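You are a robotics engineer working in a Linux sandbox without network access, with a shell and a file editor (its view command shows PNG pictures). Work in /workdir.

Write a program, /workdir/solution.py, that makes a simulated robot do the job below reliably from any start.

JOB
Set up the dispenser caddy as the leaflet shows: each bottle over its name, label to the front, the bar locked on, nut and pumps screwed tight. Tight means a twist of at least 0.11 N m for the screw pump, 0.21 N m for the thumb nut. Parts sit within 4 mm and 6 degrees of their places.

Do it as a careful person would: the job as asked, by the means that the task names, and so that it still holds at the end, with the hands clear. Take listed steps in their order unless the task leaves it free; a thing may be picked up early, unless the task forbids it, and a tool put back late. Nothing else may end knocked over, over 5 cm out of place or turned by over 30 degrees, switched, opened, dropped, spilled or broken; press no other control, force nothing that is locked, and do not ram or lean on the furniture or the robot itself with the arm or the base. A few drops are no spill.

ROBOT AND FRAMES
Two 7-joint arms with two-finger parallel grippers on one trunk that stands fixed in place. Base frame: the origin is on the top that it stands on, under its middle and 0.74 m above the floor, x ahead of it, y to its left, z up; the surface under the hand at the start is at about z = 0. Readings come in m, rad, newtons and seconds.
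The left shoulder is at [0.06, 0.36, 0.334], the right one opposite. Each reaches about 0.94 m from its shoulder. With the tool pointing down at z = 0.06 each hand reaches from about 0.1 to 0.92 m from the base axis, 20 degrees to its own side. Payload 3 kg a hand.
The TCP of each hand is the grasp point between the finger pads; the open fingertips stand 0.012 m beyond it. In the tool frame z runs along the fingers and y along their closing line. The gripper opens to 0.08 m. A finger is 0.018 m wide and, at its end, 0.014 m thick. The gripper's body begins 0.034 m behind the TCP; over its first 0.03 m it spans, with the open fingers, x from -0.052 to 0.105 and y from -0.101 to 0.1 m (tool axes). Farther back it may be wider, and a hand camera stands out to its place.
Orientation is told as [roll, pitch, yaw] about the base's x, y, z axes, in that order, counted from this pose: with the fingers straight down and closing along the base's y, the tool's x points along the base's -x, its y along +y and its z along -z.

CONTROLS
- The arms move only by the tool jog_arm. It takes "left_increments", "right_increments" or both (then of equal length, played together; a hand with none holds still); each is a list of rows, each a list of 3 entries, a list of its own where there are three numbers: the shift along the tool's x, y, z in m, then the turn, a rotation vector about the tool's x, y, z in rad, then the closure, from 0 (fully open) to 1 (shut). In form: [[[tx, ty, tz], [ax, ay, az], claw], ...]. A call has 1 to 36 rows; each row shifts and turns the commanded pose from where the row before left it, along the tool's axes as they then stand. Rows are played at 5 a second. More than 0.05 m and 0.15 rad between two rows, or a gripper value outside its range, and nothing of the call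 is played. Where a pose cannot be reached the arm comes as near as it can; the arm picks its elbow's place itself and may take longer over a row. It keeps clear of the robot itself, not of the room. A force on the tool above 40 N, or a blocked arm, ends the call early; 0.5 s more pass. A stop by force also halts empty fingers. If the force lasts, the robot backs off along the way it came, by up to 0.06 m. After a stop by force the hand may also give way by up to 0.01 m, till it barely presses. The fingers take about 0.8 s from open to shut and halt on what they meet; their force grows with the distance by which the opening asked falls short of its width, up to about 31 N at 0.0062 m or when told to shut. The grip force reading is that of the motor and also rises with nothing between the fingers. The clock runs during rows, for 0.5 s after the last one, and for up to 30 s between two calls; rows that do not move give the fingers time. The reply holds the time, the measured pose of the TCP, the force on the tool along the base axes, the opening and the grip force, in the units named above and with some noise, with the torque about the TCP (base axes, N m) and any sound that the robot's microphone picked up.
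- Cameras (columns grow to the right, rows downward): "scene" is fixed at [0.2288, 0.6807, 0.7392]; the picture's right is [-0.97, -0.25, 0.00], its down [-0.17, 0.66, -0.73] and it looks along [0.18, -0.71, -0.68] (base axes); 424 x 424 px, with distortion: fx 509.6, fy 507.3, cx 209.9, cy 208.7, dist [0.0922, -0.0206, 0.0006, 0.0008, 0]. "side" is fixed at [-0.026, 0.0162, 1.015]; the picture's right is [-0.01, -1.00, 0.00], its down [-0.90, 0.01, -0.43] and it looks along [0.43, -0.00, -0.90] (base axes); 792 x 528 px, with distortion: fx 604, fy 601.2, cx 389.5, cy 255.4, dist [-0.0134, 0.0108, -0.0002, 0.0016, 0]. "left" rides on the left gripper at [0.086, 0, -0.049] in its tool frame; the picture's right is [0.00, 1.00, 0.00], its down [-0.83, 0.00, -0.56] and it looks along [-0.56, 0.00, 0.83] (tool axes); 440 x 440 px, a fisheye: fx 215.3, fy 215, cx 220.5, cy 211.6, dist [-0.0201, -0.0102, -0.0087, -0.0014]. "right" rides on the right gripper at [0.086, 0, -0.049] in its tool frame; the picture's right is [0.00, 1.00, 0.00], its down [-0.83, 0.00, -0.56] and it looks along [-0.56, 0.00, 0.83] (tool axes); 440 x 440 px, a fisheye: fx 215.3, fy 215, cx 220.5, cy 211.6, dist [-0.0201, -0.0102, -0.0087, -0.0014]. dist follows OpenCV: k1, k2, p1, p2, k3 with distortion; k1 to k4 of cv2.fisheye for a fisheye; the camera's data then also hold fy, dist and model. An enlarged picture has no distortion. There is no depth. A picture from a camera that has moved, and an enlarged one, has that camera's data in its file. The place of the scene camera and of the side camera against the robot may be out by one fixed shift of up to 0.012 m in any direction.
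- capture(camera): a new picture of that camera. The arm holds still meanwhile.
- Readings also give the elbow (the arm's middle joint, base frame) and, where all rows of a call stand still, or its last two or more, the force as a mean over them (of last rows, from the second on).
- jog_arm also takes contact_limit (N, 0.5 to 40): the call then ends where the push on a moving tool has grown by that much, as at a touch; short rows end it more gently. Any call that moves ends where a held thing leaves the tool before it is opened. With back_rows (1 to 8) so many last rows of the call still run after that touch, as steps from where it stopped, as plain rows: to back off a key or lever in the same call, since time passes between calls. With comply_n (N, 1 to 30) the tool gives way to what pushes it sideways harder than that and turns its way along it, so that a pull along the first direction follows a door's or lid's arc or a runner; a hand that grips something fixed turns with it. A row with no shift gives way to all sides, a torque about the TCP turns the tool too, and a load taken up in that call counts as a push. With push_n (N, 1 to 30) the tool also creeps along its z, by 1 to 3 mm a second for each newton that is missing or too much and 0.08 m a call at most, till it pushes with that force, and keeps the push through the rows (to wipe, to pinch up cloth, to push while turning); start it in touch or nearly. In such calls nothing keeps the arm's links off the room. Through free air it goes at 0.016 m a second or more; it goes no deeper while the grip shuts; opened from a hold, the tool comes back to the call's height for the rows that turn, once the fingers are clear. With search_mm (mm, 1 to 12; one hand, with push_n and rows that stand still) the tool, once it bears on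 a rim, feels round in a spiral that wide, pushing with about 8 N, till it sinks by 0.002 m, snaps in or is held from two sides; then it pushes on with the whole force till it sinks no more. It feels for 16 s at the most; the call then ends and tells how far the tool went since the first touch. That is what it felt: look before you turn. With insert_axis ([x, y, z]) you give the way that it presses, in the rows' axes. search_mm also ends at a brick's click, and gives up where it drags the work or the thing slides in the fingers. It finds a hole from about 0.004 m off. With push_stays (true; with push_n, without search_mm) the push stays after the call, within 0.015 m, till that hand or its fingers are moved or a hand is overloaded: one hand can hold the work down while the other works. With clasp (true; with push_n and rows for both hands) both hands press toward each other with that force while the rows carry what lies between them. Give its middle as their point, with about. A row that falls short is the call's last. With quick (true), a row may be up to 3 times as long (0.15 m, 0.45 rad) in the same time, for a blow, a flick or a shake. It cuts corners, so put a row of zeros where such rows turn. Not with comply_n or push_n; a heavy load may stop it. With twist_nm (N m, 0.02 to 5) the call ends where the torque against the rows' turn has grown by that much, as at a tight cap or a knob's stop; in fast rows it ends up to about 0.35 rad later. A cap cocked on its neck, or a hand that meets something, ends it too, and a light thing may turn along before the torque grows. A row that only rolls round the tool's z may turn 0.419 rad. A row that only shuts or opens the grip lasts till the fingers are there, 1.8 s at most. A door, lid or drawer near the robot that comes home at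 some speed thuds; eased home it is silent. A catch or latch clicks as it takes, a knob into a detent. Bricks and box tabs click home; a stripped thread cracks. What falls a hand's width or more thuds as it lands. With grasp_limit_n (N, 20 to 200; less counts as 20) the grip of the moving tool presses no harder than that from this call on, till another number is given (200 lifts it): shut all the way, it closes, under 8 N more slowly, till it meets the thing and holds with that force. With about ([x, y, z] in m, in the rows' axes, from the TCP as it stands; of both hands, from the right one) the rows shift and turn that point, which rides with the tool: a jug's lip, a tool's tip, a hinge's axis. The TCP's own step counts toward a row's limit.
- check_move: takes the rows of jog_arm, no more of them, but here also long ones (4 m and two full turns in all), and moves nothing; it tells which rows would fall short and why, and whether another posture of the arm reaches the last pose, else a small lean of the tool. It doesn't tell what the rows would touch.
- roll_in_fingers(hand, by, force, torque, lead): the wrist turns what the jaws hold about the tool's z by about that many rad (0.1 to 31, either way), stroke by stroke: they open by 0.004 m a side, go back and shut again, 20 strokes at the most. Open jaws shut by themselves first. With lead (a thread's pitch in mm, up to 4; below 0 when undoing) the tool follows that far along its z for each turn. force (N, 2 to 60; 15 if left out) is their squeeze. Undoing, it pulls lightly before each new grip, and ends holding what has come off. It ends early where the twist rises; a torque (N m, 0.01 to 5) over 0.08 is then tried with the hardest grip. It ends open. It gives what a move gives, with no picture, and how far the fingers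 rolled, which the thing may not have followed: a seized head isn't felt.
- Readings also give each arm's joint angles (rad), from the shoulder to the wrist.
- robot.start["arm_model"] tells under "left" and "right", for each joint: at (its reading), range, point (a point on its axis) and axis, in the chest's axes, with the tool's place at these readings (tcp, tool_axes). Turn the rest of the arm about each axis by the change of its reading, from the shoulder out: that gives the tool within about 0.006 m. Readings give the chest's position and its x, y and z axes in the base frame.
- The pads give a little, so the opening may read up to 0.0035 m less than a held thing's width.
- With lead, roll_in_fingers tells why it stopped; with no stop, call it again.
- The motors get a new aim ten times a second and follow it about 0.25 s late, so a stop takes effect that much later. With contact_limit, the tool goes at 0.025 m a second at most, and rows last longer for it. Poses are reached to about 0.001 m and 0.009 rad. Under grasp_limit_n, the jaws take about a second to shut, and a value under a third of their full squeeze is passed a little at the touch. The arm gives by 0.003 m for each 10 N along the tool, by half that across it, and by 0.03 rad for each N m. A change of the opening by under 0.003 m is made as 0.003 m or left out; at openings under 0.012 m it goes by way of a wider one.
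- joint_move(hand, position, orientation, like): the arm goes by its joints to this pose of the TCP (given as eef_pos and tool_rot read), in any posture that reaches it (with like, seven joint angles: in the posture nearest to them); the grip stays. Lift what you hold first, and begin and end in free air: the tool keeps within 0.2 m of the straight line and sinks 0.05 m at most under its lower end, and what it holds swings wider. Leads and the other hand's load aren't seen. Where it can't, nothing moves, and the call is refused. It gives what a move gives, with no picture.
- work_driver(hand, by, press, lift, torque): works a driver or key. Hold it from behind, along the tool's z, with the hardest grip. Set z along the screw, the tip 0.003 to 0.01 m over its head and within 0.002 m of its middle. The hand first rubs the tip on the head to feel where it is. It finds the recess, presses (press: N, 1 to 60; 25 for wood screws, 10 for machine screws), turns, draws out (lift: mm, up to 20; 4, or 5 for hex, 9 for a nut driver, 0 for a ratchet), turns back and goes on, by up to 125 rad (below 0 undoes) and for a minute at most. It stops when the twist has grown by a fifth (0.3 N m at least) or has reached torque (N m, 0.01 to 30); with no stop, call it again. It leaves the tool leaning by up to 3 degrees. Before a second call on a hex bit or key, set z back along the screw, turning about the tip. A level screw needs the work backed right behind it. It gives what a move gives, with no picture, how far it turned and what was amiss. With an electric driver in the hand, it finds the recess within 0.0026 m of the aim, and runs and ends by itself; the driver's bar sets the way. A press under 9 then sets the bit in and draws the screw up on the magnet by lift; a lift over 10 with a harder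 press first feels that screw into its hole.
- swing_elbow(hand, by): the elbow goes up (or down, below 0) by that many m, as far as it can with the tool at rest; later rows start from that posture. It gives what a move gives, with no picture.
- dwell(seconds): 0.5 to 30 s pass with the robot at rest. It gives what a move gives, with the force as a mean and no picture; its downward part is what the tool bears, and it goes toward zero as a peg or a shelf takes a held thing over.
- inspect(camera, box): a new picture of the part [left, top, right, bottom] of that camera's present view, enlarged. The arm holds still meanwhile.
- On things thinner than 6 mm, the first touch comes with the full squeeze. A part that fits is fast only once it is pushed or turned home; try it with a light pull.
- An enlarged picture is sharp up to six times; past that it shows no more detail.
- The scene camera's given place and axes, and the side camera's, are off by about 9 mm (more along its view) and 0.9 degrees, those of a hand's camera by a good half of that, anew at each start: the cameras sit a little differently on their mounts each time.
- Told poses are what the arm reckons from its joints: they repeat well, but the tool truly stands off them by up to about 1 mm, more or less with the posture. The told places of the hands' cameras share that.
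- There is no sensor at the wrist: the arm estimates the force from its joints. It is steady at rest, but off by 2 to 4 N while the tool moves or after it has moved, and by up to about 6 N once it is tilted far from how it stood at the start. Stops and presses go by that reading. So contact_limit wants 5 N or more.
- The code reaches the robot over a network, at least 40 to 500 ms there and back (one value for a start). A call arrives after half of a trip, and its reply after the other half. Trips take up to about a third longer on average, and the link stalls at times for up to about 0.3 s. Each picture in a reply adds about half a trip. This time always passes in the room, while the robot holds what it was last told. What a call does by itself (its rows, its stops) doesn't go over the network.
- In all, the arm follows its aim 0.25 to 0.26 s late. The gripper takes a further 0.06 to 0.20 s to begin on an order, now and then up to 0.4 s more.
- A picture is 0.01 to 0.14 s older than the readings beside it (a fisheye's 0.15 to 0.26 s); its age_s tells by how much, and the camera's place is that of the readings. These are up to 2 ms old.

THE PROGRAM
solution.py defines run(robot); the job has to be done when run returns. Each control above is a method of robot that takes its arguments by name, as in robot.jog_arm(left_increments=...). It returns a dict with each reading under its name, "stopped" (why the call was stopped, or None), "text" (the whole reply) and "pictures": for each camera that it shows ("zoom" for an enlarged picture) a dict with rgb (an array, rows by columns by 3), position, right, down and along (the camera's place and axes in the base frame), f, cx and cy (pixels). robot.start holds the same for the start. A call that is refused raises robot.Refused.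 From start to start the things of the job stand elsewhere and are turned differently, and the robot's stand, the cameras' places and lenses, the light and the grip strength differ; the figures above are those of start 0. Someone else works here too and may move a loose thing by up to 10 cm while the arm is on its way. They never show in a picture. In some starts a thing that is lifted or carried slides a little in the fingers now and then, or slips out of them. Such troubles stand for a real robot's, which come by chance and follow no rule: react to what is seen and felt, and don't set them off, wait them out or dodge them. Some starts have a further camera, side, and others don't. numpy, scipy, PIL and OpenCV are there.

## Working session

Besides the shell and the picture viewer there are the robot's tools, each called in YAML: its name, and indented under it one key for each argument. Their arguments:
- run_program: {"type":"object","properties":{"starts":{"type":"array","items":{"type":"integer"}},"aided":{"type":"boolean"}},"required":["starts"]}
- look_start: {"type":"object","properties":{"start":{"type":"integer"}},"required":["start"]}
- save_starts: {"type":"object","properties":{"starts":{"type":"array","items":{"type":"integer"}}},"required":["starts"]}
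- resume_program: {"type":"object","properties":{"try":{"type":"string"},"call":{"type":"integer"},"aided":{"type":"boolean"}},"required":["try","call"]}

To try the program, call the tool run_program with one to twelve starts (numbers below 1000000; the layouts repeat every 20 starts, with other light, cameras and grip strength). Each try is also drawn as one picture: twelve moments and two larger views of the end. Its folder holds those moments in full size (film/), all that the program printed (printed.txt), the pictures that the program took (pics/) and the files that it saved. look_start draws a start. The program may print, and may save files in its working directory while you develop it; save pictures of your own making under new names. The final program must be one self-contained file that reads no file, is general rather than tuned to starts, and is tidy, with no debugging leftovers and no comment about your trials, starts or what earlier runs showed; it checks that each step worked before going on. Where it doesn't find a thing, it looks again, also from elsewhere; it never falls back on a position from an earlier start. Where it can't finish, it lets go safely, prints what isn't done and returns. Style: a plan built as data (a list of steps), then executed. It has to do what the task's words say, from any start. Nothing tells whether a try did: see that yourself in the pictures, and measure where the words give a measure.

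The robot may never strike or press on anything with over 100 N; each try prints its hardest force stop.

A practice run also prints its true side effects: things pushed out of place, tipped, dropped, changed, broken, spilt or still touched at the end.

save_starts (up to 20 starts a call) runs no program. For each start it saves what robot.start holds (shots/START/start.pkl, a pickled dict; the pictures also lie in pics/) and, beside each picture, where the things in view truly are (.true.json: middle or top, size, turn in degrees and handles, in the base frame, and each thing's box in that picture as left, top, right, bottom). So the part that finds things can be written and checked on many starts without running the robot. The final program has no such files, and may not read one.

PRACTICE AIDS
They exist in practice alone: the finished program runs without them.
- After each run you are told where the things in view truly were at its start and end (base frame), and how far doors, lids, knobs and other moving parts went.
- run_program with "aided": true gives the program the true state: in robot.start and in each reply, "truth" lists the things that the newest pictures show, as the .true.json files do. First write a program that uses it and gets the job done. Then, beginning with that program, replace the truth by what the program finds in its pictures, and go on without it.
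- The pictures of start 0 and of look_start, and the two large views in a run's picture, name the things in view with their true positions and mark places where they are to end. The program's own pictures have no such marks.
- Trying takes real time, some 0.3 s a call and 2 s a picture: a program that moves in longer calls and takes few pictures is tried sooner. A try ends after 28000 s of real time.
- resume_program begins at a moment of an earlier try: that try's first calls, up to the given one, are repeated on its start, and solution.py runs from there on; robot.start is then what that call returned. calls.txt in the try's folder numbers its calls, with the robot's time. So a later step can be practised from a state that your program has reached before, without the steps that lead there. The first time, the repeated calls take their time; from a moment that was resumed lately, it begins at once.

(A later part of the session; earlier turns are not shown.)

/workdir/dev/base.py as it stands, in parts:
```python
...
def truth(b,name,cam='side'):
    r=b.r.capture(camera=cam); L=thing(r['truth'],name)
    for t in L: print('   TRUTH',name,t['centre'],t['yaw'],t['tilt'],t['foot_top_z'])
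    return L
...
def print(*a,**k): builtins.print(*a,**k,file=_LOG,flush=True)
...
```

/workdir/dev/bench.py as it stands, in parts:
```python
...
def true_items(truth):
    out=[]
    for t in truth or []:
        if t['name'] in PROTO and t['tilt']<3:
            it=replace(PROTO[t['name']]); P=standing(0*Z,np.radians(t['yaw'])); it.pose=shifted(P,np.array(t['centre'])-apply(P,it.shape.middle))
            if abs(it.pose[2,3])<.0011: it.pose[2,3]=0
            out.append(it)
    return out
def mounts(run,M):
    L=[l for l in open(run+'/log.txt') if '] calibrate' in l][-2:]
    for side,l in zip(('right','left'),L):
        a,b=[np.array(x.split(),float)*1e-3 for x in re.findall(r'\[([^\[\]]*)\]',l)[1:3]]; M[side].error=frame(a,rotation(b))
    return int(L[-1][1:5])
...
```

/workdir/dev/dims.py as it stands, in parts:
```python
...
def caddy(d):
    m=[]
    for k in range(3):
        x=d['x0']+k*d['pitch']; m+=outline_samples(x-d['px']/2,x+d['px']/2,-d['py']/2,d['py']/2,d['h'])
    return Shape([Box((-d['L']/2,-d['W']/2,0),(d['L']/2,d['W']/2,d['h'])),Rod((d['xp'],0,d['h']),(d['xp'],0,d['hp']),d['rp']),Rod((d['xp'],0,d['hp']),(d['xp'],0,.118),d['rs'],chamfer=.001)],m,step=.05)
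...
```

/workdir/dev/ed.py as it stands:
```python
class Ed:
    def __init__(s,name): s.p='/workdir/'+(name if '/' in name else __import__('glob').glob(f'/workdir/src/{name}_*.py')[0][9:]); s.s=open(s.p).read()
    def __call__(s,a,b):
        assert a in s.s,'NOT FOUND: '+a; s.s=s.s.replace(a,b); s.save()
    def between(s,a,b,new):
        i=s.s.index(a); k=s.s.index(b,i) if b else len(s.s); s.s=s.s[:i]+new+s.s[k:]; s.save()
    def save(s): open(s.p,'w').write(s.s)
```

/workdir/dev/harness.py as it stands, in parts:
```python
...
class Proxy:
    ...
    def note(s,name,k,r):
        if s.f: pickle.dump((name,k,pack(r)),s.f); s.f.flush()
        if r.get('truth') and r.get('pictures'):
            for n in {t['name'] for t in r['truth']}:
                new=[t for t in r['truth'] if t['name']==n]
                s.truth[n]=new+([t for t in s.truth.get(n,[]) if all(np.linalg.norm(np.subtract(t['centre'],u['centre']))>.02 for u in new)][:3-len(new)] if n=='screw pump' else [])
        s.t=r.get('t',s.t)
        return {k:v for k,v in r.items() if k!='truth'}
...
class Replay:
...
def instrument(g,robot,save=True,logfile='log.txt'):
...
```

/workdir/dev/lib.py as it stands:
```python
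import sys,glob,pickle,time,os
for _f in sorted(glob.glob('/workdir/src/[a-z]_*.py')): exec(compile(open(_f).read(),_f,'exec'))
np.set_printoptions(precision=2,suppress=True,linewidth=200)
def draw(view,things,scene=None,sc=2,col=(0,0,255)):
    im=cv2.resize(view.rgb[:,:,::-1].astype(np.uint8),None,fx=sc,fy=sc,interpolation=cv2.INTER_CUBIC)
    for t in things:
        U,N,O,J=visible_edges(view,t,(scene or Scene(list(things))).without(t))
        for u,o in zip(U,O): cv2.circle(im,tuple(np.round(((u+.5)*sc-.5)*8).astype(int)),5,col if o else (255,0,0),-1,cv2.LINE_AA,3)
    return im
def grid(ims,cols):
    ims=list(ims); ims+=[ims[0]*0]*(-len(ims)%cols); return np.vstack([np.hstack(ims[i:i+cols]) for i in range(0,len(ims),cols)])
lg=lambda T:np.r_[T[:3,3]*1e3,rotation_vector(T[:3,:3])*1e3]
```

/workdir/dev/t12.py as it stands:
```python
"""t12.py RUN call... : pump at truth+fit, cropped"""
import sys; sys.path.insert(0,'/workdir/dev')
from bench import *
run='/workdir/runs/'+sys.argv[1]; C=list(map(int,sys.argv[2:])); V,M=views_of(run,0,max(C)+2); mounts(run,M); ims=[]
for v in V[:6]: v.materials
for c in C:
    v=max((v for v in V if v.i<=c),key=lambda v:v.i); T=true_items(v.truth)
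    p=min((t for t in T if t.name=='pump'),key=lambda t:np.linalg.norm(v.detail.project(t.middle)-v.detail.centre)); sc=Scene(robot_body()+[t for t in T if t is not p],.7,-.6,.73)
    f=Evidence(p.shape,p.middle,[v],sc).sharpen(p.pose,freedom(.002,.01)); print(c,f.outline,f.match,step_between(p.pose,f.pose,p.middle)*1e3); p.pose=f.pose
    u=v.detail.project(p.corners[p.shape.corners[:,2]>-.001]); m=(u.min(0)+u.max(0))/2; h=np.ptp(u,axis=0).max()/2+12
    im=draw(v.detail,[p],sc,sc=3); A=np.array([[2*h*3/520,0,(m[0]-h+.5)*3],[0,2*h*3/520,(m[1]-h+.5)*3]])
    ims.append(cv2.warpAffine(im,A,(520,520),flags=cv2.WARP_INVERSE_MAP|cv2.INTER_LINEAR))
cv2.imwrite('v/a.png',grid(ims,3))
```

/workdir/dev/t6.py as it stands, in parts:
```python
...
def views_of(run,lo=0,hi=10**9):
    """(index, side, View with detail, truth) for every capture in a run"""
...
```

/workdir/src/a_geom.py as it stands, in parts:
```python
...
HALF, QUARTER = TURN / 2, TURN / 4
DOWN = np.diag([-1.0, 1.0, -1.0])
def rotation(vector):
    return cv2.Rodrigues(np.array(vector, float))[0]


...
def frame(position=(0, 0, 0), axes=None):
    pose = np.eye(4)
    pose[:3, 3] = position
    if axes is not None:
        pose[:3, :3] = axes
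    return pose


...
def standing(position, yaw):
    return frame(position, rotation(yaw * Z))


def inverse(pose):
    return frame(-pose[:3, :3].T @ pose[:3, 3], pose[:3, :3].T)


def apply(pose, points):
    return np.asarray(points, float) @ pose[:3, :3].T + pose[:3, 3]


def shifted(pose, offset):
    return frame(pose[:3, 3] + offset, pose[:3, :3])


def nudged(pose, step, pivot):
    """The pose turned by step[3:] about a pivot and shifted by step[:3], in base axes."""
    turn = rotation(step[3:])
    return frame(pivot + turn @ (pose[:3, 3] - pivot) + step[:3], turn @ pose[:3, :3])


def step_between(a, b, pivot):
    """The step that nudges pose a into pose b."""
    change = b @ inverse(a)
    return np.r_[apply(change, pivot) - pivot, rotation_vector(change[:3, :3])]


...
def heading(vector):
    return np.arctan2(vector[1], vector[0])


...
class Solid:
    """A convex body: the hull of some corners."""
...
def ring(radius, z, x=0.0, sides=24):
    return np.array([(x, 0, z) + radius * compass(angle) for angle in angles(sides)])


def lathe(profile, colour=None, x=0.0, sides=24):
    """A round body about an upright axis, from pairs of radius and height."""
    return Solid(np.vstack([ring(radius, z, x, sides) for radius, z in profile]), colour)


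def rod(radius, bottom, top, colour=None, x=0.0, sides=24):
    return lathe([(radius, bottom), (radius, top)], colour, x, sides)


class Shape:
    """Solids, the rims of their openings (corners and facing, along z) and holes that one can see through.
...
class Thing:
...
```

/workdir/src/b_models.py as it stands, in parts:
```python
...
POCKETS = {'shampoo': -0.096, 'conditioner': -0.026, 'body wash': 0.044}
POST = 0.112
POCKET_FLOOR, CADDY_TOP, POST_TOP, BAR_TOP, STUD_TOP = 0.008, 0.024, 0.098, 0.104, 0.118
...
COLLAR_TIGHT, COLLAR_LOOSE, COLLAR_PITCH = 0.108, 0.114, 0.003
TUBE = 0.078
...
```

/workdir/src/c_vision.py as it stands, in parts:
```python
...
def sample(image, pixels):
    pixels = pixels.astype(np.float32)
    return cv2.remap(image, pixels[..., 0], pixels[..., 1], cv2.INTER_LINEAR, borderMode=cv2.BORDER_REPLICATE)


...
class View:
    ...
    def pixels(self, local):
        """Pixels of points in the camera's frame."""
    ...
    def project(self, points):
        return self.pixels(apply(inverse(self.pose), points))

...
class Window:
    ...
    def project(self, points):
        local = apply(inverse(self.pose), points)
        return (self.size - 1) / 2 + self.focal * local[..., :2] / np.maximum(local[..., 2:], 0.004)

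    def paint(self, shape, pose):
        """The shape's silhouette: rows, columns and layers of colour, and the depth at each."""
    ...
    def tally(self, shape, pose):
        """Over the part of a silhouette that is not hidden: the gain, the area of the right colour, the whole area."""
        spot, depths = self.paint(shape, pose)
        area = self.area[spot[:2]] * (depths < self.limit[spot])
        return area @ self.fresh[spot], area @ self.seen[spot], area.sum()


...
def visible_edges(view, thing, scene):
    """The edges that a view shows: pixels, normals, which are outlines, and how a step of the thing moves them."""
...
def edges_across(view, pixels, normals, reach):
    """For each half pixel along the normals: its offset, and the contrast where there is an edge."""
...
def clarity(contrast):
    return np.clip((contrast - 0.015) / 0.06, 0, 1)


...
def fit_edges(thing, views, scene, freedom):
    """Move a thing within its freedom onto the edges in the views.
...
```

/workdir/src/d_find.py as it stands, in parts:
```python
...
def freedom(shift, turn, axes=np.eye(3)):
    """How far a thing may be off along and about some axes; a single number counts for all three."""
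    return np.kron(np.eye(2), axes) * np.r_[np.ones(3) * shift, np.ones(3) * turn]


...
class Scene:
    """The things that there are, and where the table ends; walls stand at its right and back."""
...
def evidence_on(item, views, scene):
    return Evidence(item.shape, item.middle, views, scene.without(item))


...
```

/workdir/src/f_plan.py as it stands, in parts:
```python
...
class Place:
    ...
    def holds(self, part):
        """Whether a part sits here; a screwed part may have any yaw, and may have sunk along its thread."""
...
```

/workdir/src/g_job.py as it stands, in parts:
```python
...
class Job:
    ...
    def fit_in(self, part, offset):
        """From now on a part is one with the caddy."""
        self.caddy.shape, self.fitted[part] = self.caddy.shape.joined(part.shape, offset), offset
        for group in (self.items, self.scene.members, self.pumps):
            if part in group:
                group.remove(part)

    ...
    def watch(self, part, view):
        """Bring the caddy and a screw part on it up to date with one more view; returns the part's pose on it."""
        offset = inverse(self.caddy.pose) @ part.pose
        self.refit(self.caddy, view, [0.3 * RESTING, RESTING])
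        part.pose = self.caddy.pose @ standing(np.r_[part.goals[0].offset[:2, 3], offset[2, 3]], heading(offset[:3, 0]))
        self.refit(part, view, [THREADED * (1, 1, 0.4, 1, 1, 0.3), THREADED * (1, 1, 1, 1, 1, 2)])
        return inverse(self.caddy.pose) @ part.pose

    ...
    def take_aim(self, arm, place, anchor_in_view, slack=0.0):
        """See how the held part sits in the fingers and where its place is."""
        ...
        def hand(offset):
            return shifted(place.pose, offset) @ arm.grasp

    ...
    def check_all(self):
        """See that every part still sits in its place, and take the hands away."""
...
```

View /workdir/dev/v/a.png

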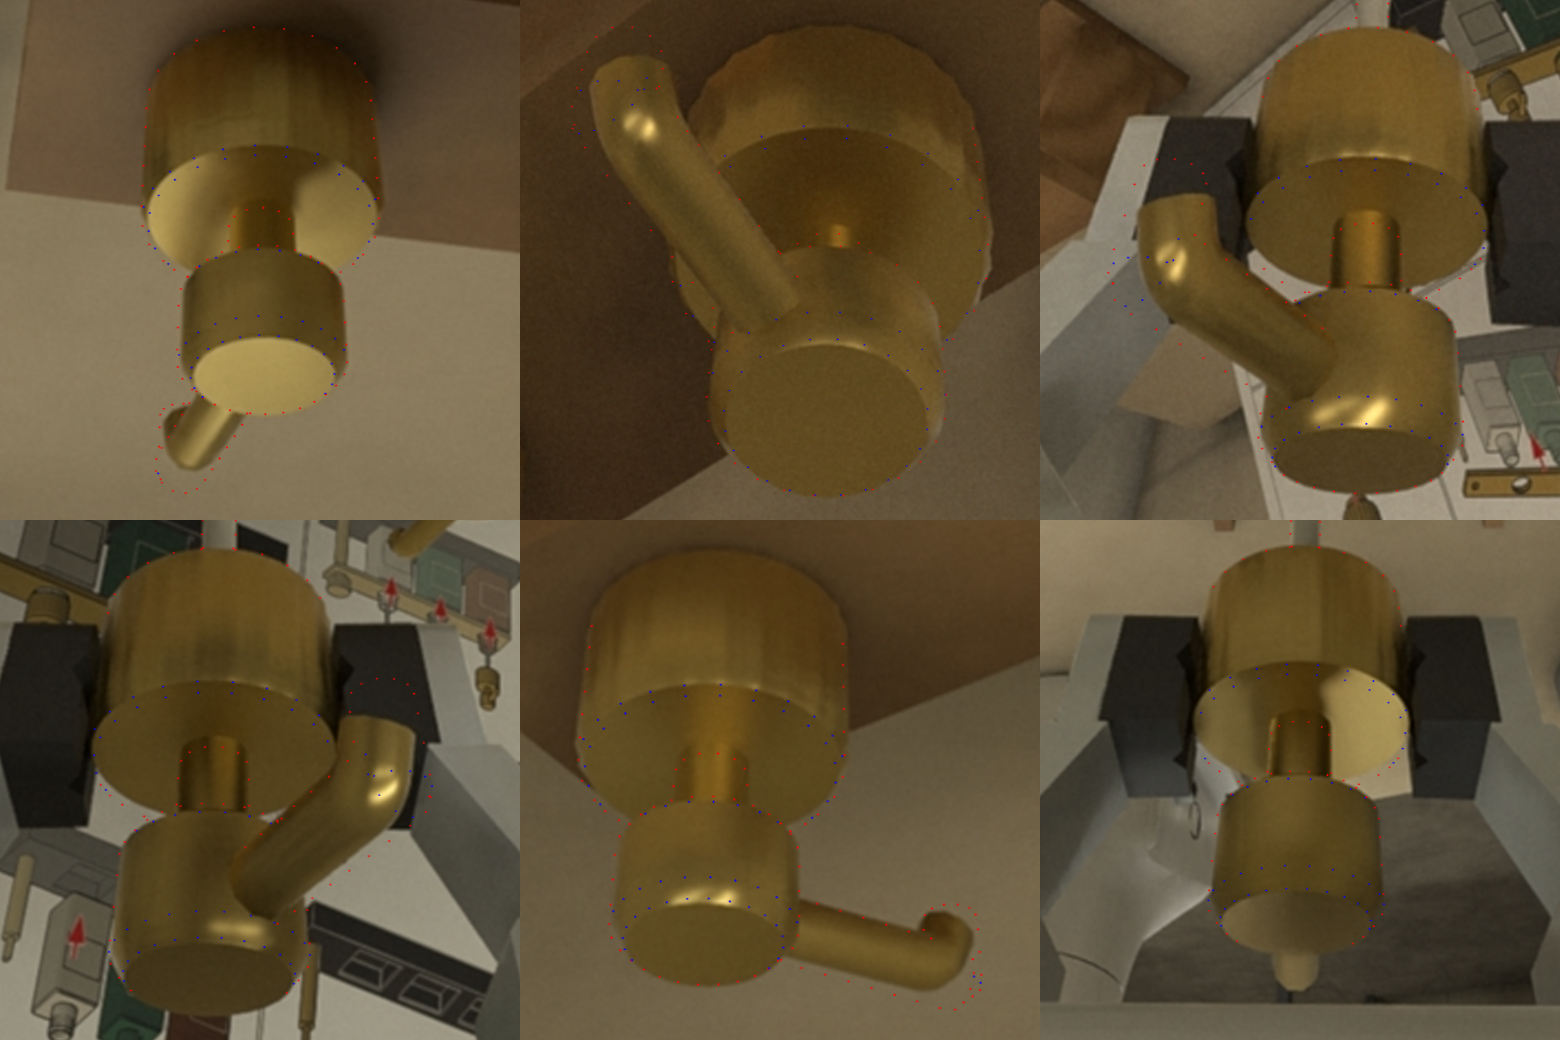

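```bash
cd /workdir/dev && cat > t13.py <<'E'
import sys; sys.path.insert(0,'/workdir/dev')
import t6
from bench import *
g=vars(t6)
P0=dict(cr=14.6,ct=20,sr=4,hr=9.7,hb=29,hbb=8.5,ht=41,htb=8.2,htz=1.5,zs=35,rs=2.9,yb=25,rb=4,ang=65,ln=2)
def shape(p):
    m={k:v*1e-3 for k,v in p.items()}
    collar=lathe([(m['cr'],0),(m['cr'],m['ct']-.0003),(m['cr']-.0003,m['ct'])],'brass')
    head=lathe([(m['hbb'],m['hb']),(m['hr'],m['hb']+.001),(m['hr'],m['ht']-m['htz']),(m['htb'],m['ht'])],'brass')
    r=ring(m['rs'],0,0,12)@rotation(QUARTER*X).T
    spout=Solid(np.vstack([r+(0,-y,m['zs']) for y in (.008,m['yb'])]),'brass')
    a=np.radians(p['ang']); rs=[(r+m['rb']*Z)@rotation(t*X).T+(0,-m['yb'],m['zs']-m['rb']) for t in (0,a/2,a)]
    rs.append(rs[-1]+m['ln']*(rotation(a*X)@-Y))
    return Shape([collar,rod(m['sr'],m['ct'],m['hb'],'brass',sides=12),head,spout,Solid(np.vstack(rs),'brass'),rod(.0025,-TUBE,0,'white',sides=12)],spacing=.003)
D=[]
for run,C in (('027_start5',[490,495,508,519,631,636,645,656,951,956,965,976,687,708]),('027_start18',[512,517,625,630])):
    run='/workdir/runs/'+run; V,M=views_of(run,min(C)-8,max(C)+2); mounts(run,M)
    for c in C:
        v=max((v for v in V if v.i<=c),key=lambda v:v.i); T=true_items(v.truth); ps=[t for t in T if t.name=='pump']
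        if not ps: continue
        p=min(ps,key=lambda t:np.linalg.norm(v.detail.project(t.middle)-v.detail.centre)); p.pose=shifted(p.pose,-.0005*Z)
        sc=Scene([t for t in T if t is not p and t.name!='leaflet'],.7,-.6,.73); th=Thing(shape(P0),p.pose); fit_edges(th,[v],sc,freedom(.0015,(.01,.01,.02)))
        D.append([v.detail,sc,th.pose,p.pose,v])
    del V
def cost(p):
    s=shape(p); tot=[]
    for v,sc,pose,_,_ in D:
        px,n,o,J=visible_edges(v,Thing(s,pose),sc); off,con=edges_across(v,px,n,10); scale=np.linalg.norm(J[:,:3],axis=1)[:,None]*3e-4
        tot.append(np.average((clarity(con)*np.exp(-.5*(off/scale)**2)).max(1),weights=np.where(o,1,.5)))
    return np.mean(tot)
p=dict(P0); print(len(D),cost(p))
for it in range(5):
    best=cost(p)
    for k in p:
        for st in ((.6,.25,.12)[min(it,2)]*(10 if k=='ang' else 1),):
            for sg in (1,-1):
                while True:
                    q=dict(p); q[k]+=sg*st; c=cost(q)
                    if c>best+1e-4: p,best=q,c
                    else: break
    s=shape(p); dz=[]
    for d in D:
        th=Thing(s,d[2]); o=fit_edges(th,[d[4]],d[1],freedom(.001,(.005,.005,.02)))[0]; d[2]=th.pose; dz.append(np.r_[step_between(d[3],d[2],d[3][:3,3])*1e3,o])
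    print(round(best,3),{k:round(v,1) for k,v in p.items()},np.mean(dz,0),flush=True)
E
OMP_NUM_THREADS=1 timeout 570 python3 t13.py
```

```text
18 0.5356613287584975
0.625 {'cr': 14.6, 'ct': 18.8, 'sr': 4, 'hr': 9.1, 'hb': 29, 'hbb': 8.5, 'ht': 41, 'htb': 8.2, 'htz': 1.5, 'zs': 35.6, 'rs': 2.9, 'yb': 25, 'rb': 4, 'ang': 71.0, 'ln': 2} [-0.52  0.51 -0.23  0.57 -0.48  0.35  0.69]
0.657 {'cr': 14.6, 'ct': 18.8, 'sr': 4, 'hr': 9.1, 'hb': 29.2, 'hbb': 8.5, 'ht': 41.2, 'htb': 8.2, 'htz': 1.5, 'zs': 35.9, 'rs': 3.1, 'yb': 24.8, 'rb': 4, 'ang': 71.0, 'ln': 2} [-0.53  0.51 -0.36  0.66 -0.27  0.86  0.71]
0.673 {'cr': 14.5, 'ct': 18.9, 'sr': 4, 'hr': 9.1, 'hb': 29.4, 'hbb': 8.5, 'ht': 41.4, 'htb': 8.2, 'htz': 1.5, 'zs': 36.1, 'rs': 3.1, 'yb': 24.6, 'rb': 4, 'ang': 73.4, 'ln': 2} [-0.54  0.5  -0.45  0.67 -0.11  1.1   0.72]
0.677 {'cr': 14.5, 'ct': 19.0, 'sr': 4, 'hr': 9.1, 'hb': 29.5, 'hbb': 8.5, 'ht': 41.5, 'htb': 8.2, 'htz': 1.5, 'zs': 36.2, 'rs': 3.1, 'yb': 24.6, 'rb': 4, 'ang': 73.4, 'ln': 2} [-0.55  0.49 -0.55  0.69  0.02  1.2   0.72]
0.677 {'cr': 14.5, 'ct': 19.2, 'sr': 4, 'hr': 9.1, 'hb': 29.6, 'hbb': 8.5, 'ht': 41.6, 'htb': 8.2, 'htz': 1.5, 'zs': 36.3, 'rs': 3.1, 'yb': 24.5, 'rb': 4, 'ang': 73.4, 'ln': 2} [-0.56  0.48 -0.63  0.72  0.1   1.53  0.71]
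```

```bash
cd /workdir/dev && cat > /tmp/e1.py <<'E'
from ed import Ed
e=Ed('b')
e.between("    collar = lathe([(0.0146, 0)","def stand_shape",'''    head = lathe([(0.0085, 0.029), (0.0091, 0.030), (0.0091, 0.0395), (0.0082, 0.041)], 'brass')
    spout = [apply(frame((0, -y, z), rotation((QUARTER + slant) * X)), ring(0.003, 0, sides=12))
             for y, z, slant in ((0.008, 0.0357, 0), (0.0247, 0.0357, 0), (0.0271, 0.0349, 0.63), (0.0291, 0.031, 1.26))]
    return Shape([rod(0.0146, 0, 0.0187, 'brass'), rod(0.004, 0.0187, 0.029, 'brass', sides=12), head,
                  Solid(np.vstack(spout[:2]), 'brass'), Solid(np.vstack(spout[1:]), 'brass'),
                  rod(0.0025, -TUBE, 0, 'white', sides=12)], spacing=0.003)


''')
E
PYTHONPATH=. python3 /tmp/e1.py; DBG=1 WIN=1 OMP_NUM_THREADS=1 python3 t11.py 027_start18 512,517 625,630 2>&1 | cut -c1-200; sed -i 's/t.name=='"'"'pump'"'"'/t.name.endswith(os.environ.get("N","pump"))/; s/,sc,sc=3)/,sc,sc=1); im=cv2.resize(im,None,fx=3,fy=3)/' t12.py; grep -n "refit nut\|locate nut\|refit sham\|refit body" ../runs/027_start5/log.txt | cut -c1-150
```

```text
--- [512, 517] []
ITEM pump stand [ 447. -267.    0.] y-66 t0.0 err[ 1. -1.  0.] dy1 T0
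      cand 1 s0.77 m0.80 o0.71 sc259.2 [ 445.4 -265.2    0. ] y-67 t0.0 err[-0.6  0.8  0. ] dy0 T0
[   0     0    1]  locate pump stand v2 s0.8 m0.80 o0.71 sc259 [ 445.4 -265.2    0. ] y-67 t0.0 err[-0.6  0.8  0. ] dy0 T0
  -> [ 445.4 -265.2    0. ] y-67 t0.0 err[-0.6  0.8  0. ] dy0 T0
ITEM pump [ 447.  -266.5   94.5] y-66 t0.0 err[ 1. -1.  0.] dy1 T0
      cand 12 s0.73 m0.88 o0.71 sc33.5 [ 445.6 -265.1   94. ] y-67 t0.0 err[-0.5  0.5 -0.5] dy-0 T0
      cand 12 s0.73 m0.88 o0.61 sc30.9 [ 445.6 -265.1   94. ] y-22 t0.0 err[ 4.3 -4.1 -0.5] dy45 T0
      cand 12 s0.73 m0.88 o0.60 sc31.0 [ 445.6 -265.1   94. ] y-113 t0.0 err[-0.4  7.3 -0.5] dy-46 T0
      cand 12 s0.75 m0.87 o0.60 sc30.9 [ 445.5 -265.2   94. ] y21 t0.0 err[10.6 -4.3 -0.5] dy88 T0
[   0     0    3]  locate pump v2 s0.7 m0.88 o0.71 sc33 [ 445.6 -265.1   94. ] y-67 t0.0 err[-0.5  0.5 -0.5] dy-0 T0
  -> [ 445.6 -265.1   94. ] y-67 t0.0 err[-0.5  0.5 -0.5] dy-0 T0
[   0     0    3]  confirm caddy False s-0.1 m0.37 o0.73 [420.  15.   0.] y-104 t0.0 err[ 1.  -1.   3.5] dy1 T0
      cand 1 s-0.05 m0.39 o0.68 sc-4.8 [420.2  21.6   0. ] y-105 t0.0 err[1.2 5.6 3.5] dy-0 T0
      cand 1 s-0.20 m0.20 o0.54 sc-13.1 [417.7  46.1   0. ] y88 t0.0 err[-1.3 30.1  3.5] dy-167 T0
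      cand 2 s-0.02 m0.37 o0.48 sc-1.3 [417.5  38.7  -0. ] y-101 t0.0 err[-1.5 22.7  3.5] dy4 T0
      cand 2 s-0.17 m0.22 o0.53 sc-11.4 [422.9  52.8  -0. ] y83 t0.0 err[ 3.9 36.8  3.5] dy-172 T0
[   0     0    7]  locate caddy v2 s-1.0 m0.00 o0.00 sc0 None
  caddy-> None
0.1145 [ 2.06 12.74 24.36]
0.107 [ 6.18 14.68 23.54]
0.1145 [ 1.73 15.37 27.39]
0.107 [ 8.19 18.21 26.03]
--- [625, 630] []
ITEM caddy [420.  15.   0.] y-104 t0.0 err[ 1.  -1.   3.5] dy1 T0
      cand 1 s0.50 m0.71 o0.79 sc278.0 [417.5  16.4   0. ] y-105 t0.0 err[-1.5  0.4  3.5] dy-0 T0
      cand 1 s0.13 m0.40 o0.59 sc74.3 [412.8  -0.9   0. ] y75 t0.0 err[ -6.2 -16.9   3.5] dy180 T0
[   0     0    9]  locate caddy v2 s0.5 m0.71 o0.79 sc278 [417.5  16.4   0. ] y-105 t0.0 err[-1.5  0.4  3.5] dy-0 T0
  -> [417.5  16.4   0. ] y-105 t0.0 err[-1.5  0.4  3.5] dy-0 T0
ITEM pump [425.5  40.3 114.5] y-101 t0.0 err[ 1. -1.  0.] dy1 T0
      cand 8 s0.30 m0.83 o0.68 sc9.6 [423.6  41.4 113.6] y-105 t0.0 err[-0.8  0.5 -0.9] dy-3 T0
      cand 8 s0.31 m0.85 o0.44 sc9.7 [421.5  42.4 111.9] y57 t0.0 err[12.8 -5.3 -2.6] dy159 T0
      cand 8 s0.25 m0.79 o0.61 sc8.0 [423.6  41.3 113.7] y76 t0.0 err[16.  -3.8 -0.8] dy178 T0
      cand 8 s0.25 m0.78 o0.58 sc7.7 [423.7  41.3 113.7] y-65 t0.0 err[-0.1 -5.5 -0.8] dy37 T0
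[   0     0   11]  locate pump v2 s0.3 m0.83 o0.68 sc10 [423.6  41.4 113.6] y-105 t0.0 err[-0.8  0.5 -0.9] dy-3 T0
  -> [423.6  41.4 113.6] y-105 t0.0 err[-0.8  0.5 -0.9] dy-3 T0
  caddy-> [417.5  16.4   0. ] y-105 t0.0 err[-1.5  0.4  3.5] dy-0 T0
0.1145 [-2.57 12.69 15.29]
0.107 [-0.35 12.1  12.48]
0.1145 [12.12 14.06 16.27]
0.107 [11.11 12.07 12.54]
12:[  21    31  166]  locate nut v4 s0.42 o0.57 sc7 [205.6 -53.1  14.8] y96 t90.0 err[ 7.2 -0.2  3.8] dy169 T0
25:[  66   136  332]  locate nut v4 s0.70 o0.84 sc13 [186.  -53.8   0. ] y4 t0.0 err[-2.   0.2 -0.5] dy77 T0
30:[  88   201  369]  refit shampoo bottle s0.84 o0.69 d [0.1 0.6 0. ] [ 0.   0.  -0.3] [425.7 505.2  -0. ] y-61 t0.0 err[-0.3  0.2 -0. ] dy0 T0
31:[ 100   220  385]  refit shampoo bottle s0.76 o0.75 d [-0.3 -0.  -0.4] [ 0.8 -0.5 -0.2] [444.8 191.1 137.3] y-115 t0.9 err[-0.5 -0.7 -0.7] dy-1 T0
33:[ 104   229  395]  refit shampoo bottle s0.78 o0.79 d [-0.3  0.2  0. ] [-0.2  0.3  0. ] [446.  190.6  34.8] y-115 t0.3 err[-0.9 -0.2 -0.2] dy-1 T1
65:[ 221   428  578]  refit body wash bottle s0.64 o0.76 d [ 0.7 -0.7  0. ] [ 0.   0.  -0.1] [486.3 324.1   0. ] y164 t0.0 err[-0.7  0.1  0. ] dy-0 T0
66:[ 234   450  598]  refit body wash bottle s0.22 o0.78 d [-0.8  0.7  0.1] [0.1 0.4 0.1] [386.1  63.1 138.5] y-115 t0.7 err[-0.3 -0.2  0.4] dy0 T0
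68:[ 238   459  609]  refit body wash bottle s0.44 o0.79 d [ 0.2 -0.2 -0.2] [-0.  -0.1  0. ] [387.8  62.4  33.6] y-114 t0.3 err[-0.4 -0.4  0.6] dy1 T1
71:[ 246   471  623]  refit body wash bottle s0.44 o0.80 d [-0.1  0.2  0. ] [ 0.  -0.   0.1] [387.6  61.9  33.8] y-114 t0.3 err[-0.6  0.1 -0.2] dy1 T1
74:[ 254   482  635]  refit body wash bottle s0.43 o0.81 d [ 0.3  0.6 -0.1] [ 0.   0.1 -0.1] [389.1  62.6  33.8] y-114 t0.1 err[-0.9  0.6 -0.2] dy-0 T
90:[ 338   632  765]  locate nut v2 s0.77 o0.69 sc13 [187.7 -55.1  -0.7] y-7 t1.5 err[-0.1 -1.  -1.2] dy66 T0
92:[ 347   647  779]  refit nut s0.85 o0.68 d [0.2 0.7 0. ] [ 0.  0. -0.] [187.9 -54.4  -0.7] y-7 t1.5 err[ 0.2 -0.3 -1.2] dy66 T0
93:[ 360   666  796]  refit nut s0.48 o0.65 d [-0.4 -0.   0.5] [-0.3  3.  -0. ] [358.5   1.  151.5] y-25 t3.1 err[ 0.  0. -0.] dy66 T2
95:[ 364   671  803]  refit nut s0.68 o0.64 d [ 0.4 -0.1 -0.3] [ 0.1 -0.5  0. ] [359.4   0.5 127.2] y-24 t0.3 err[ 0.4  0.5 -0.3] dy67 T4
99:[ 383   705  835]  locate nut v2 s0.50 o0.60 sc10 [358.8   0.8 111. ] y-127 t0.0 err[-1.2 -0.2 -0.5] dy-36 T0
100:[ 391   721  844]  refit nut s0.38 o0.69 d [0.4 0.4 0.8] [0. 0. 0.] [359.2   1.2 111.8] y-127 t0.0 err[-0.8  0.2  0.3] dy-36 T0
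106:[ 426   956 1101]  locate nut v2 s0.32 o0.63 sc5 [357.   -1.6 103.2] y-112 t9.3 err[-1.4 -1.  -1.4] dy-6 T0
108:[ 452  1002 1135]  locate nut v2 s0.18 o0.62 sc3 [357.9   0.8 104. ] y-117 t0.0 err[-1.1 -0.2 -0.5] dy-11 T0
109:[ 460  1018 1143]  refit nut s0.16 o0.70 d [0.9 0.2 0.9] [0. 0. 0.] [358.8   0.9 104.9] y-117 t0.0 err[-0.2 -0.1  0.4] dy-11 T0
113:[ 485  1086 1204]  locate nut v2 s0.24 o0.63 sc4 [356.3   2.1 103.5] y-125 t1.0 err[-1.8  0.9 -1. ] dy-18 T0
119:[ 519  1150 1254]  refit shampoo bottle s0.73 o0.77 d [ 4.8 -2.5  0. ] [ 0.   0.  -3.5] [446.6 187.5   8. ] y-116 t0.0 err[-0.4 -0.5  0. ] dy-1 T0
121:[ 523  1158 1264]  refit shampoo bottle s0.75 o0.64 d [0.2 0.5 0. ] [ 0.  0. -1.] [446.8 187.9   8. ] y-117 t0.0 err[-0.2 -0.1  0. ] dy-2 T0
190:[ 976  1994 1925]  refit body wash bottle s0.22 o0.79 d [ 2.6  3.1 -0. ] [-0. -0. -0.] [383.4  64.6   8. ] y-112 t0.2 err[-0.6  1.4  0. ] dy1 T0
192:[ 980  2002 1933]  refit body wash bottle s0.08 o0.82 d [ 0.  -0.3  0. ] [ 0.   0.  -0.7] [383.5  64.3   8. ] y-112 t0.2 err[-0.6  1.1  0. ] dy1 T
```

```bash
cd /workdir/dev && cat >> t11.py <<'E'
    if os.environ.get('CAD'):
        it=job.caddy; it.pose=true_items(P.truth['dispenser caddy'])[0].pose; ims=[]; ev=evidence_on(it,views,job.scene); print(it.shape.colours)
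        for w,v in zip(ev.windows,views):
            rgb=sample(v.rgb,v.pixels(w.rays@v.pose[:3,:3]))[...,::-1].astype(np.uint8)
            spot,d=w.paint(it.shape,it.pose); im=rgb//2; vis=d<w.limit[spot]; im[spot[0][vis],spot[1][vis]]=np.c_[0*d,w.seen[spot]*255,255-w.seen[spot]*255][vis]; ims+=[rgb,im]; print(np.array(w.tally(it.shape,it.pose))*1e4)
        cv2.imwrite('v/a.png',grid([cv2.resize(i,(450,450),interpolation=cv2.INTER_NEAREST) for i in ims],2))
E
CAD=1 OMP_NUM_THREADS=1 python3 t11.py 027_start18 512,517 2>&1 | cut -c1-200 | tail -3
```

```text
['dark', 'brass', 'brown', 'green', 'pale', 'white']
[-2.82 24.4  68.14]
[-6.97 14.05 37.41]
```

View /workdir/dev/v/a.png

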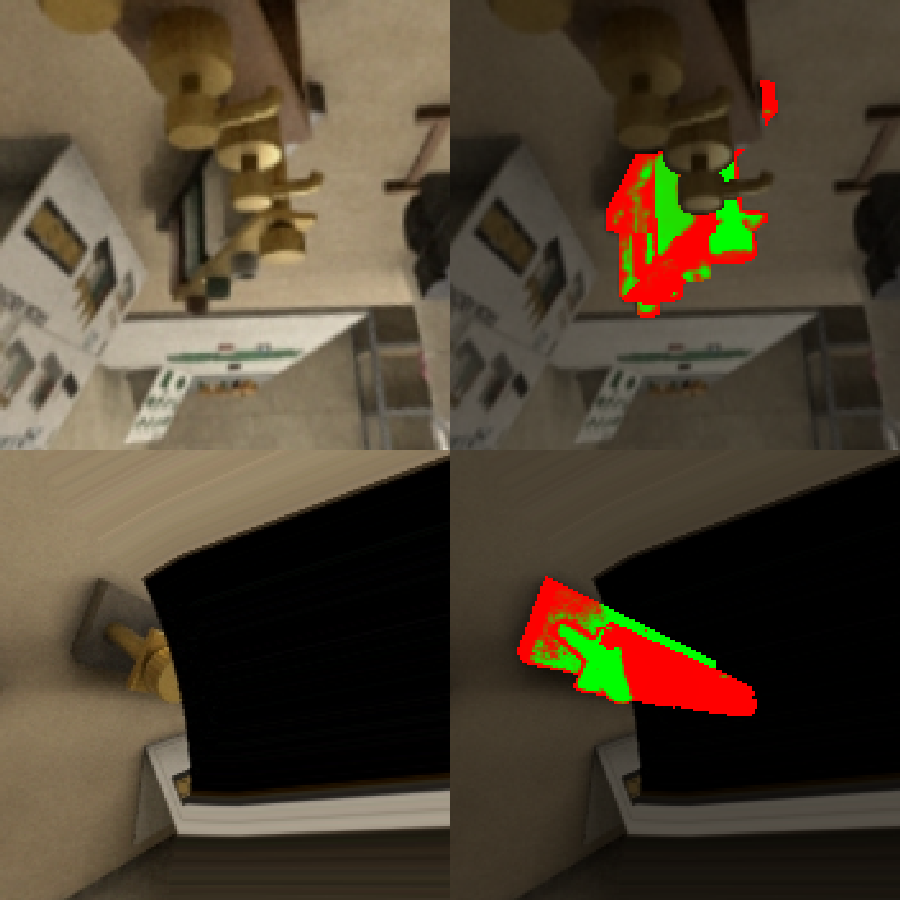

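```bash
cd /workdir/dev && cat > /tmp/e1.py <<'E'
from ed import Ed
e=Ed('d')
e("return self.fair or self.match > 0.5 and self.outline > 0.42","return self.fair or self.outline > 0.38 and self.match * self.outline > 0.22")
E
PYTHONPATH=. python3 /tmp/e1.py; cat > t14.py <<'E'
"""t14.py RUN mode:call ... modes: w(atch pump) n(watch nut) h(eld NAME) c(heck_all)"""
import sys; sys.path.insert(0,'/workdir/dev')
import bench,t6
from bench import *
run='/workdir/runs/'+sys.argv[1]; A=[a.split(':') for a in sys.argv[2:]]
V,M=views_of(run,0,max(int(a[1].split(',')[-1]) for a in A)+2); n0=mounts(run,M)
for v in V[:6]: v.materials
g=vars(t6); P=harness.instrument(g,harness.Replay(run+'/calls.pkl',0),False,None); rng=np.random.default_rng(0)
for mode,c,*rest in A:
    job=g['Job'](P); job.scene.left,job.scene.right,job.scene.back=.7,-.6,.73
    views=[max((v for v in V if v.i<=int(k)),key=lambda v:v.i) for k in c.split(',')]; v=views[-1]
    P.truth={}
    for w in V:
        if w.i<=v.i and w.truth: P.note('x',{},dict(truth=w.truth,pictures={'a':1}))
    T=[t for ts in P.truth.values() for t in ts]; pumps=list(job.pumps)
    for it in true_items([dict(t,tilt=0) for t in T if t['tilt']<8]):
        tgt=pumps.pop(0) if it.name=='pump' else next(i for i in job.items if i.name==it.name or (it.name=='stand' and i is job.stand))
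        tgt.pose=nudged(it.pose,np.r_[rng.normal(size=2)*.001,0,0,0,.01],it.middle)
    print('---',mode,c)
    part=min((i for i in job.items if i.pose is not None and i.name.endswith(rest[0])),key=lambda i:np.linalg.norm(i.middle-v.hand[:3,3])) if rest else None
    for p in [*job.bottles.values(),job.bar,job.nut]:
        if p is not part and p.pose is not None and p.goals[0].holds(p): job.fit_in(p,p.goals[0].offset if p is not job.nut else frame((POST,0,BAR_TOP)))
    for p in list(job.pumps):
        for name,neck in job.necks.items():
            if p.pose is not None and neck.holds(p):
                p.goals=[neck]
                if p is not part: job.fit_in(p,standing((POCKETS[name],0,COLLAR_TIGHT),heading((inverse(job.caddy.pose)@p.pose)[:3,0])))
    try:
        if mode=='w':
            part.pose=part.pose@standing(.001*Z,-.3); print(job.watch(part,v)[2,3])
        if mode=='c':
            job.views_of=lambda *a:views; job.park=lambda a:0; g['hook'](g['Evidence'],'rate',lambda r,ev,p:ev.shape is not job.caddy.shape and print('   rate',r.match,r.support)); job.check_all()
        if mode=='h':
            arm=job.rig.arms[v.side]; arm.look=lambda *a:v; job.rig.readings[v.side+'_eef_pos']=v.hand[:3,3]; job.rig.readings[v.side+'_tool_rot']=Rotation.from_matrix(v.hand[:3,:3]@DOWN).as_euler('xyz')
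            arm.held,arm.grasp=part,inverse(part.pose)@v.hand; job.take_aim(arm,(part.goals or list(job.necks.values()))[0],True)
    except g['Trouble'] as t: print('TROUBLE',t)
E
OMP_NUM_THREADS=1 python3 t14.py 027_start5 h:100:bottle h:104:bottle h:234:bottle h:238:bottle h:360:nut h:364:nut w:391:nut w:460:nut h:519:pump h:523:pump w:553:pump w:565:pump w:574:pump w:585:pump w:594:pump w:606:pump h:656:pump h:660:pump w:687:pump w:699:pump w:762:pump w:783:pump c:1085,1095 2>&1 | cut -c1-170; OMP_NUM_THREADS=1 python3 t14.py 027_start9 h:306:bar | cut -c1-170
```

```text
--- h 100
[   0     0    1]  refit shampoo bottle s0.8 m0.92 o0.70 d [-0.1 -0.2 -0.4] [ 0.  -0.1 -0. ] [445.  190.7 137.6] y-113 t0.1 err[-0.1 -0.4 -0.4] dy1 T0
[   0     0    1]  refit caddy s0.7 m0.84 o0.84 d [-0.8 -1.1  0. ] [0.  0.  0.3] [406.5 102.9   0. ] y-114 t0.0 err[ 0.5 -0.1  0. ] dy1 T0
--- h 104
[   0     0    1]  refit shampoo bottle s0.9 m0.91 o0.74 d [-0.6 -1.5 -0.1] [-0.3  0.1 -0.1] [446.3 190.9  34.9] y-113 t0.3 err[-0.6  0.1 -0.1] dy1 T1
[   0     0    1]  refit caddy s0.2 m0.55 o0.89 d [0.2 0.1 0. ] [ 0.  0. -0.] [405.5 102.1   0. ] y-114 t0.0 err[-0.5 -0.9  0. ] dy1 T0
--- h 234
[   0     0    2]  refit body wash bottle s0.2 m0.92 o0.41 d [ 2.3 -1.6  2.7] [0.3 0.5 0.1] [391.1  62.7 140.7] y-114 t0.6 err[ 4.7 -0.6  2.6] dy1 T0
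[   0     0    2]  refit caddy s0.5 m0.70 o0.72 d [-1.6 -2.4  0. ] [ 0.   0.  -0.4] [405.9 102.5   0. ] y-115 t0.0 err[-0.1 -0.5  1. ] dy0 T0
--- h 238
[   0     0    3]  refit body wash bottle s0.5 m0.88 o0.55 d [ 0.2  1.4 -2.6] [-0.3 -1.4 -0.1] [388.8  62.2  30.4] y-115 t1.4 err[-0.5 -0.5 -2.6] dy0 T1
[   0     0    3]  refit caddy s0.4 m0.68 o0.80 d [-1.9 -2.2  0. ] [ 0.  0. -0.] [405.7 102.1   0. ] y-114 t0.0 err[-0.3 -0.9  1. ] dy1 T0
--- h 360
[   0     0    3]  refit nut s0.6 m0.85 o0.59 d [-2.3 -1.3 -1. ] [ -1.3   4.6 -10.3] [356.4   1.2 150.5] y-101 t4.7 err[-1.7  0.4 -1.1] dy-10 T2
[   0     0    4]  refit caddy s0.4 m0.71 o0.79 d [-0.6 -0.9  0. ] [ 0.   0.  -0.1] [406.  103.4   0. ] y-115 t0.0 err[0.  0.4 1. ] dy0 T0
--- h 364
[   0     0    4]  refit nut s0.8 m0.88 o0.59 d [ 0.6  0.1 -0.6] [-0.  0. -0.] [359.    0.2 126.9] y-90 t0.0 err[-0.   0.2 -0.6] dy1 T4
[   0     0    4]  refit caddy s0.6 m0.78 o0.77 d [ 0.8 -1.1  0. ] [ 0.   0.  -0.2] [406.1 102.5   0. ] y-115 t0.0 err[ 0.1 -0.5  1. ] dy0 T0
--- w 391
[   0     0    5]  refit caddy s0.6 m0.73 o0.68 d [ 1.1 -0.5  0. ] [ 0.   0.  -0.1] [405.7 102.7   0. ] y-115 t0.0 err[-0.3 -0.3  1. ] dy0 T0
[   0     0    5]  refit nut s0.4 m0.94 o0.63 d [-0.2  0.3 -0.6] [0. 0. 0.] [359.    1.1 111.9] y-108 t0.0 err[-1.   0.1  0.4] dy-17 T0
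0.1119335761984035
--- w 460
[   0     0    6]  refit caddy s0.4 m0.64 o0.65 d [0.8 1.4 0. ] [ 0.   0.  -0.1] [404.9 104.3   0. ] y-115 t0.0 err[-1.1  1.3  1. ] dy0 T0
[   0     0    6]  refit nut s0.2 m0.96 o0.61 d [ 0.  -0.4 -0.9] [0. 0. 0.] [358.4   2.1 104.6] y-123 t0.0 err[-0.6  1.1  0.1] dy-17 T0
0.10460651036194797
--- h 519
[   0     0    6]  refit pump s-0.1 m0.85 o0.75 d [-0.7 -0.6 -0.2] [ 0.  -0.  -1.5] [441.5 190.  222.3] y-110 t0.0 err[ 0.3 -0.  -0.2] dy-1 T0
[   0     0    6]  refit caddy s0.6 m0.75 o0.76 d [-1.2  1.   0. ] [ 0.   0.  -1.3] [404.9 101.5   0. ] y-116 t0.0 err[-1.1 -0.5  3.5] dy-1 T0
--- h 523
[   0     0    7]  refit pump s-0.0 m0.87 o0.70 d [-0.5 -0.3 -0.4] [ 0.1 -0.1 -0.9] [446.9 187.9 132.1] y-109 t0.1 err[ 0.7 -0.2 -0.4] dy-0 T0
[   0     0    7]  refit caddy s0.6 m0.76 o0.81 d [-0.3 -1.9  0. ] [ 0.   0.  -1.3] [405.2 101.5   0. ] y-116 t0.0 err[-0.8 -0.5  3.5] dy-1 T0
--- w 553
[   0     0    8]  refit caddy s0.7 m0.81 o0.70 d [-0.5  0.8  0. ] [ 0.   0.  -0.5] [405.6 101.5   0. ] y-115 t0.0 err[-0.4 -0.5  1. ] dy0 T0
[   0     0    8]  refit pump s0.7 m0.91 o0.70 d [-0.6  1.9 -3.5] [ 0.   0.  16.5] [445.4 190.5 112. ] y-111 t0.0 err[-0.7  1.5 -2.5] dy-1 T0
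0.11204877976800821
--- w 565
[   0     0    8]  refit caddy s0.6 m0.75 o0.82 d [-1.6 -0.3  0. ] [0.  0.  0.1] [404.4 102.5   0. ] y-114 t0.0 err[-0.6 -0.5  3.5] dy1 T0
[   0     0    8]  refit pump s-0.1 m0.79 o0.57 d [-0.5 -0.  -0.9] [0.  0.  1.2] [443.4 190.  112.6] y55 t0.0 err[-2.5 -1.   0.1] dy-15 T0
0.11259740798291515
--- w 574
[   0     0    9]  refit caddy s0.4 m0.68 o0.72 d [ 0.4 -2.7  0. ] [0.  0.  0.1] [405.  102.9   0. ] y-114 t0.0 err[ 0.  -0.1  3.5] dy1 T0
Traceback (most recent call last):
  File "/workdir/dev/t14.py", line 30, in <module>
    part.pose=part.pose@standing(.001*Z,-.3); print(job.watch(part,v)[2,3])
                                                    ~~~~~~~~~^^^^^^^^
  File "/workdir/src/g_job.py", line 188, in watch
    part.pose = self.caddy.pose @ standing(np.r_[part.goals[0].offset[:2, 3], offset[2, 3]], heading(offset[:3, 0]))
                                                 ~~~~~~~~~~^^^
IndexError: tuple index out of range
--- h 306
[   0     0    1]  refit bar s0.8 m0.97 o0.74 d [-0.6 -1.8  0.1] [ 0.1 -1.  -0.4] [421.1 -54.7 148.1] y-118 t1.0 err[ 0.  -1.7  0.1] dy0 T0
[   0     0    1]  refit caddy s0.7 m0.84 o0.80 d [ 1.4 -1.2  0. ] [ 0.   0.  -0.7] [370.8 -23.6   0. ] y-118 t0.0 err[ 0.8 -1.6  1. ] dy-0 T0
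```

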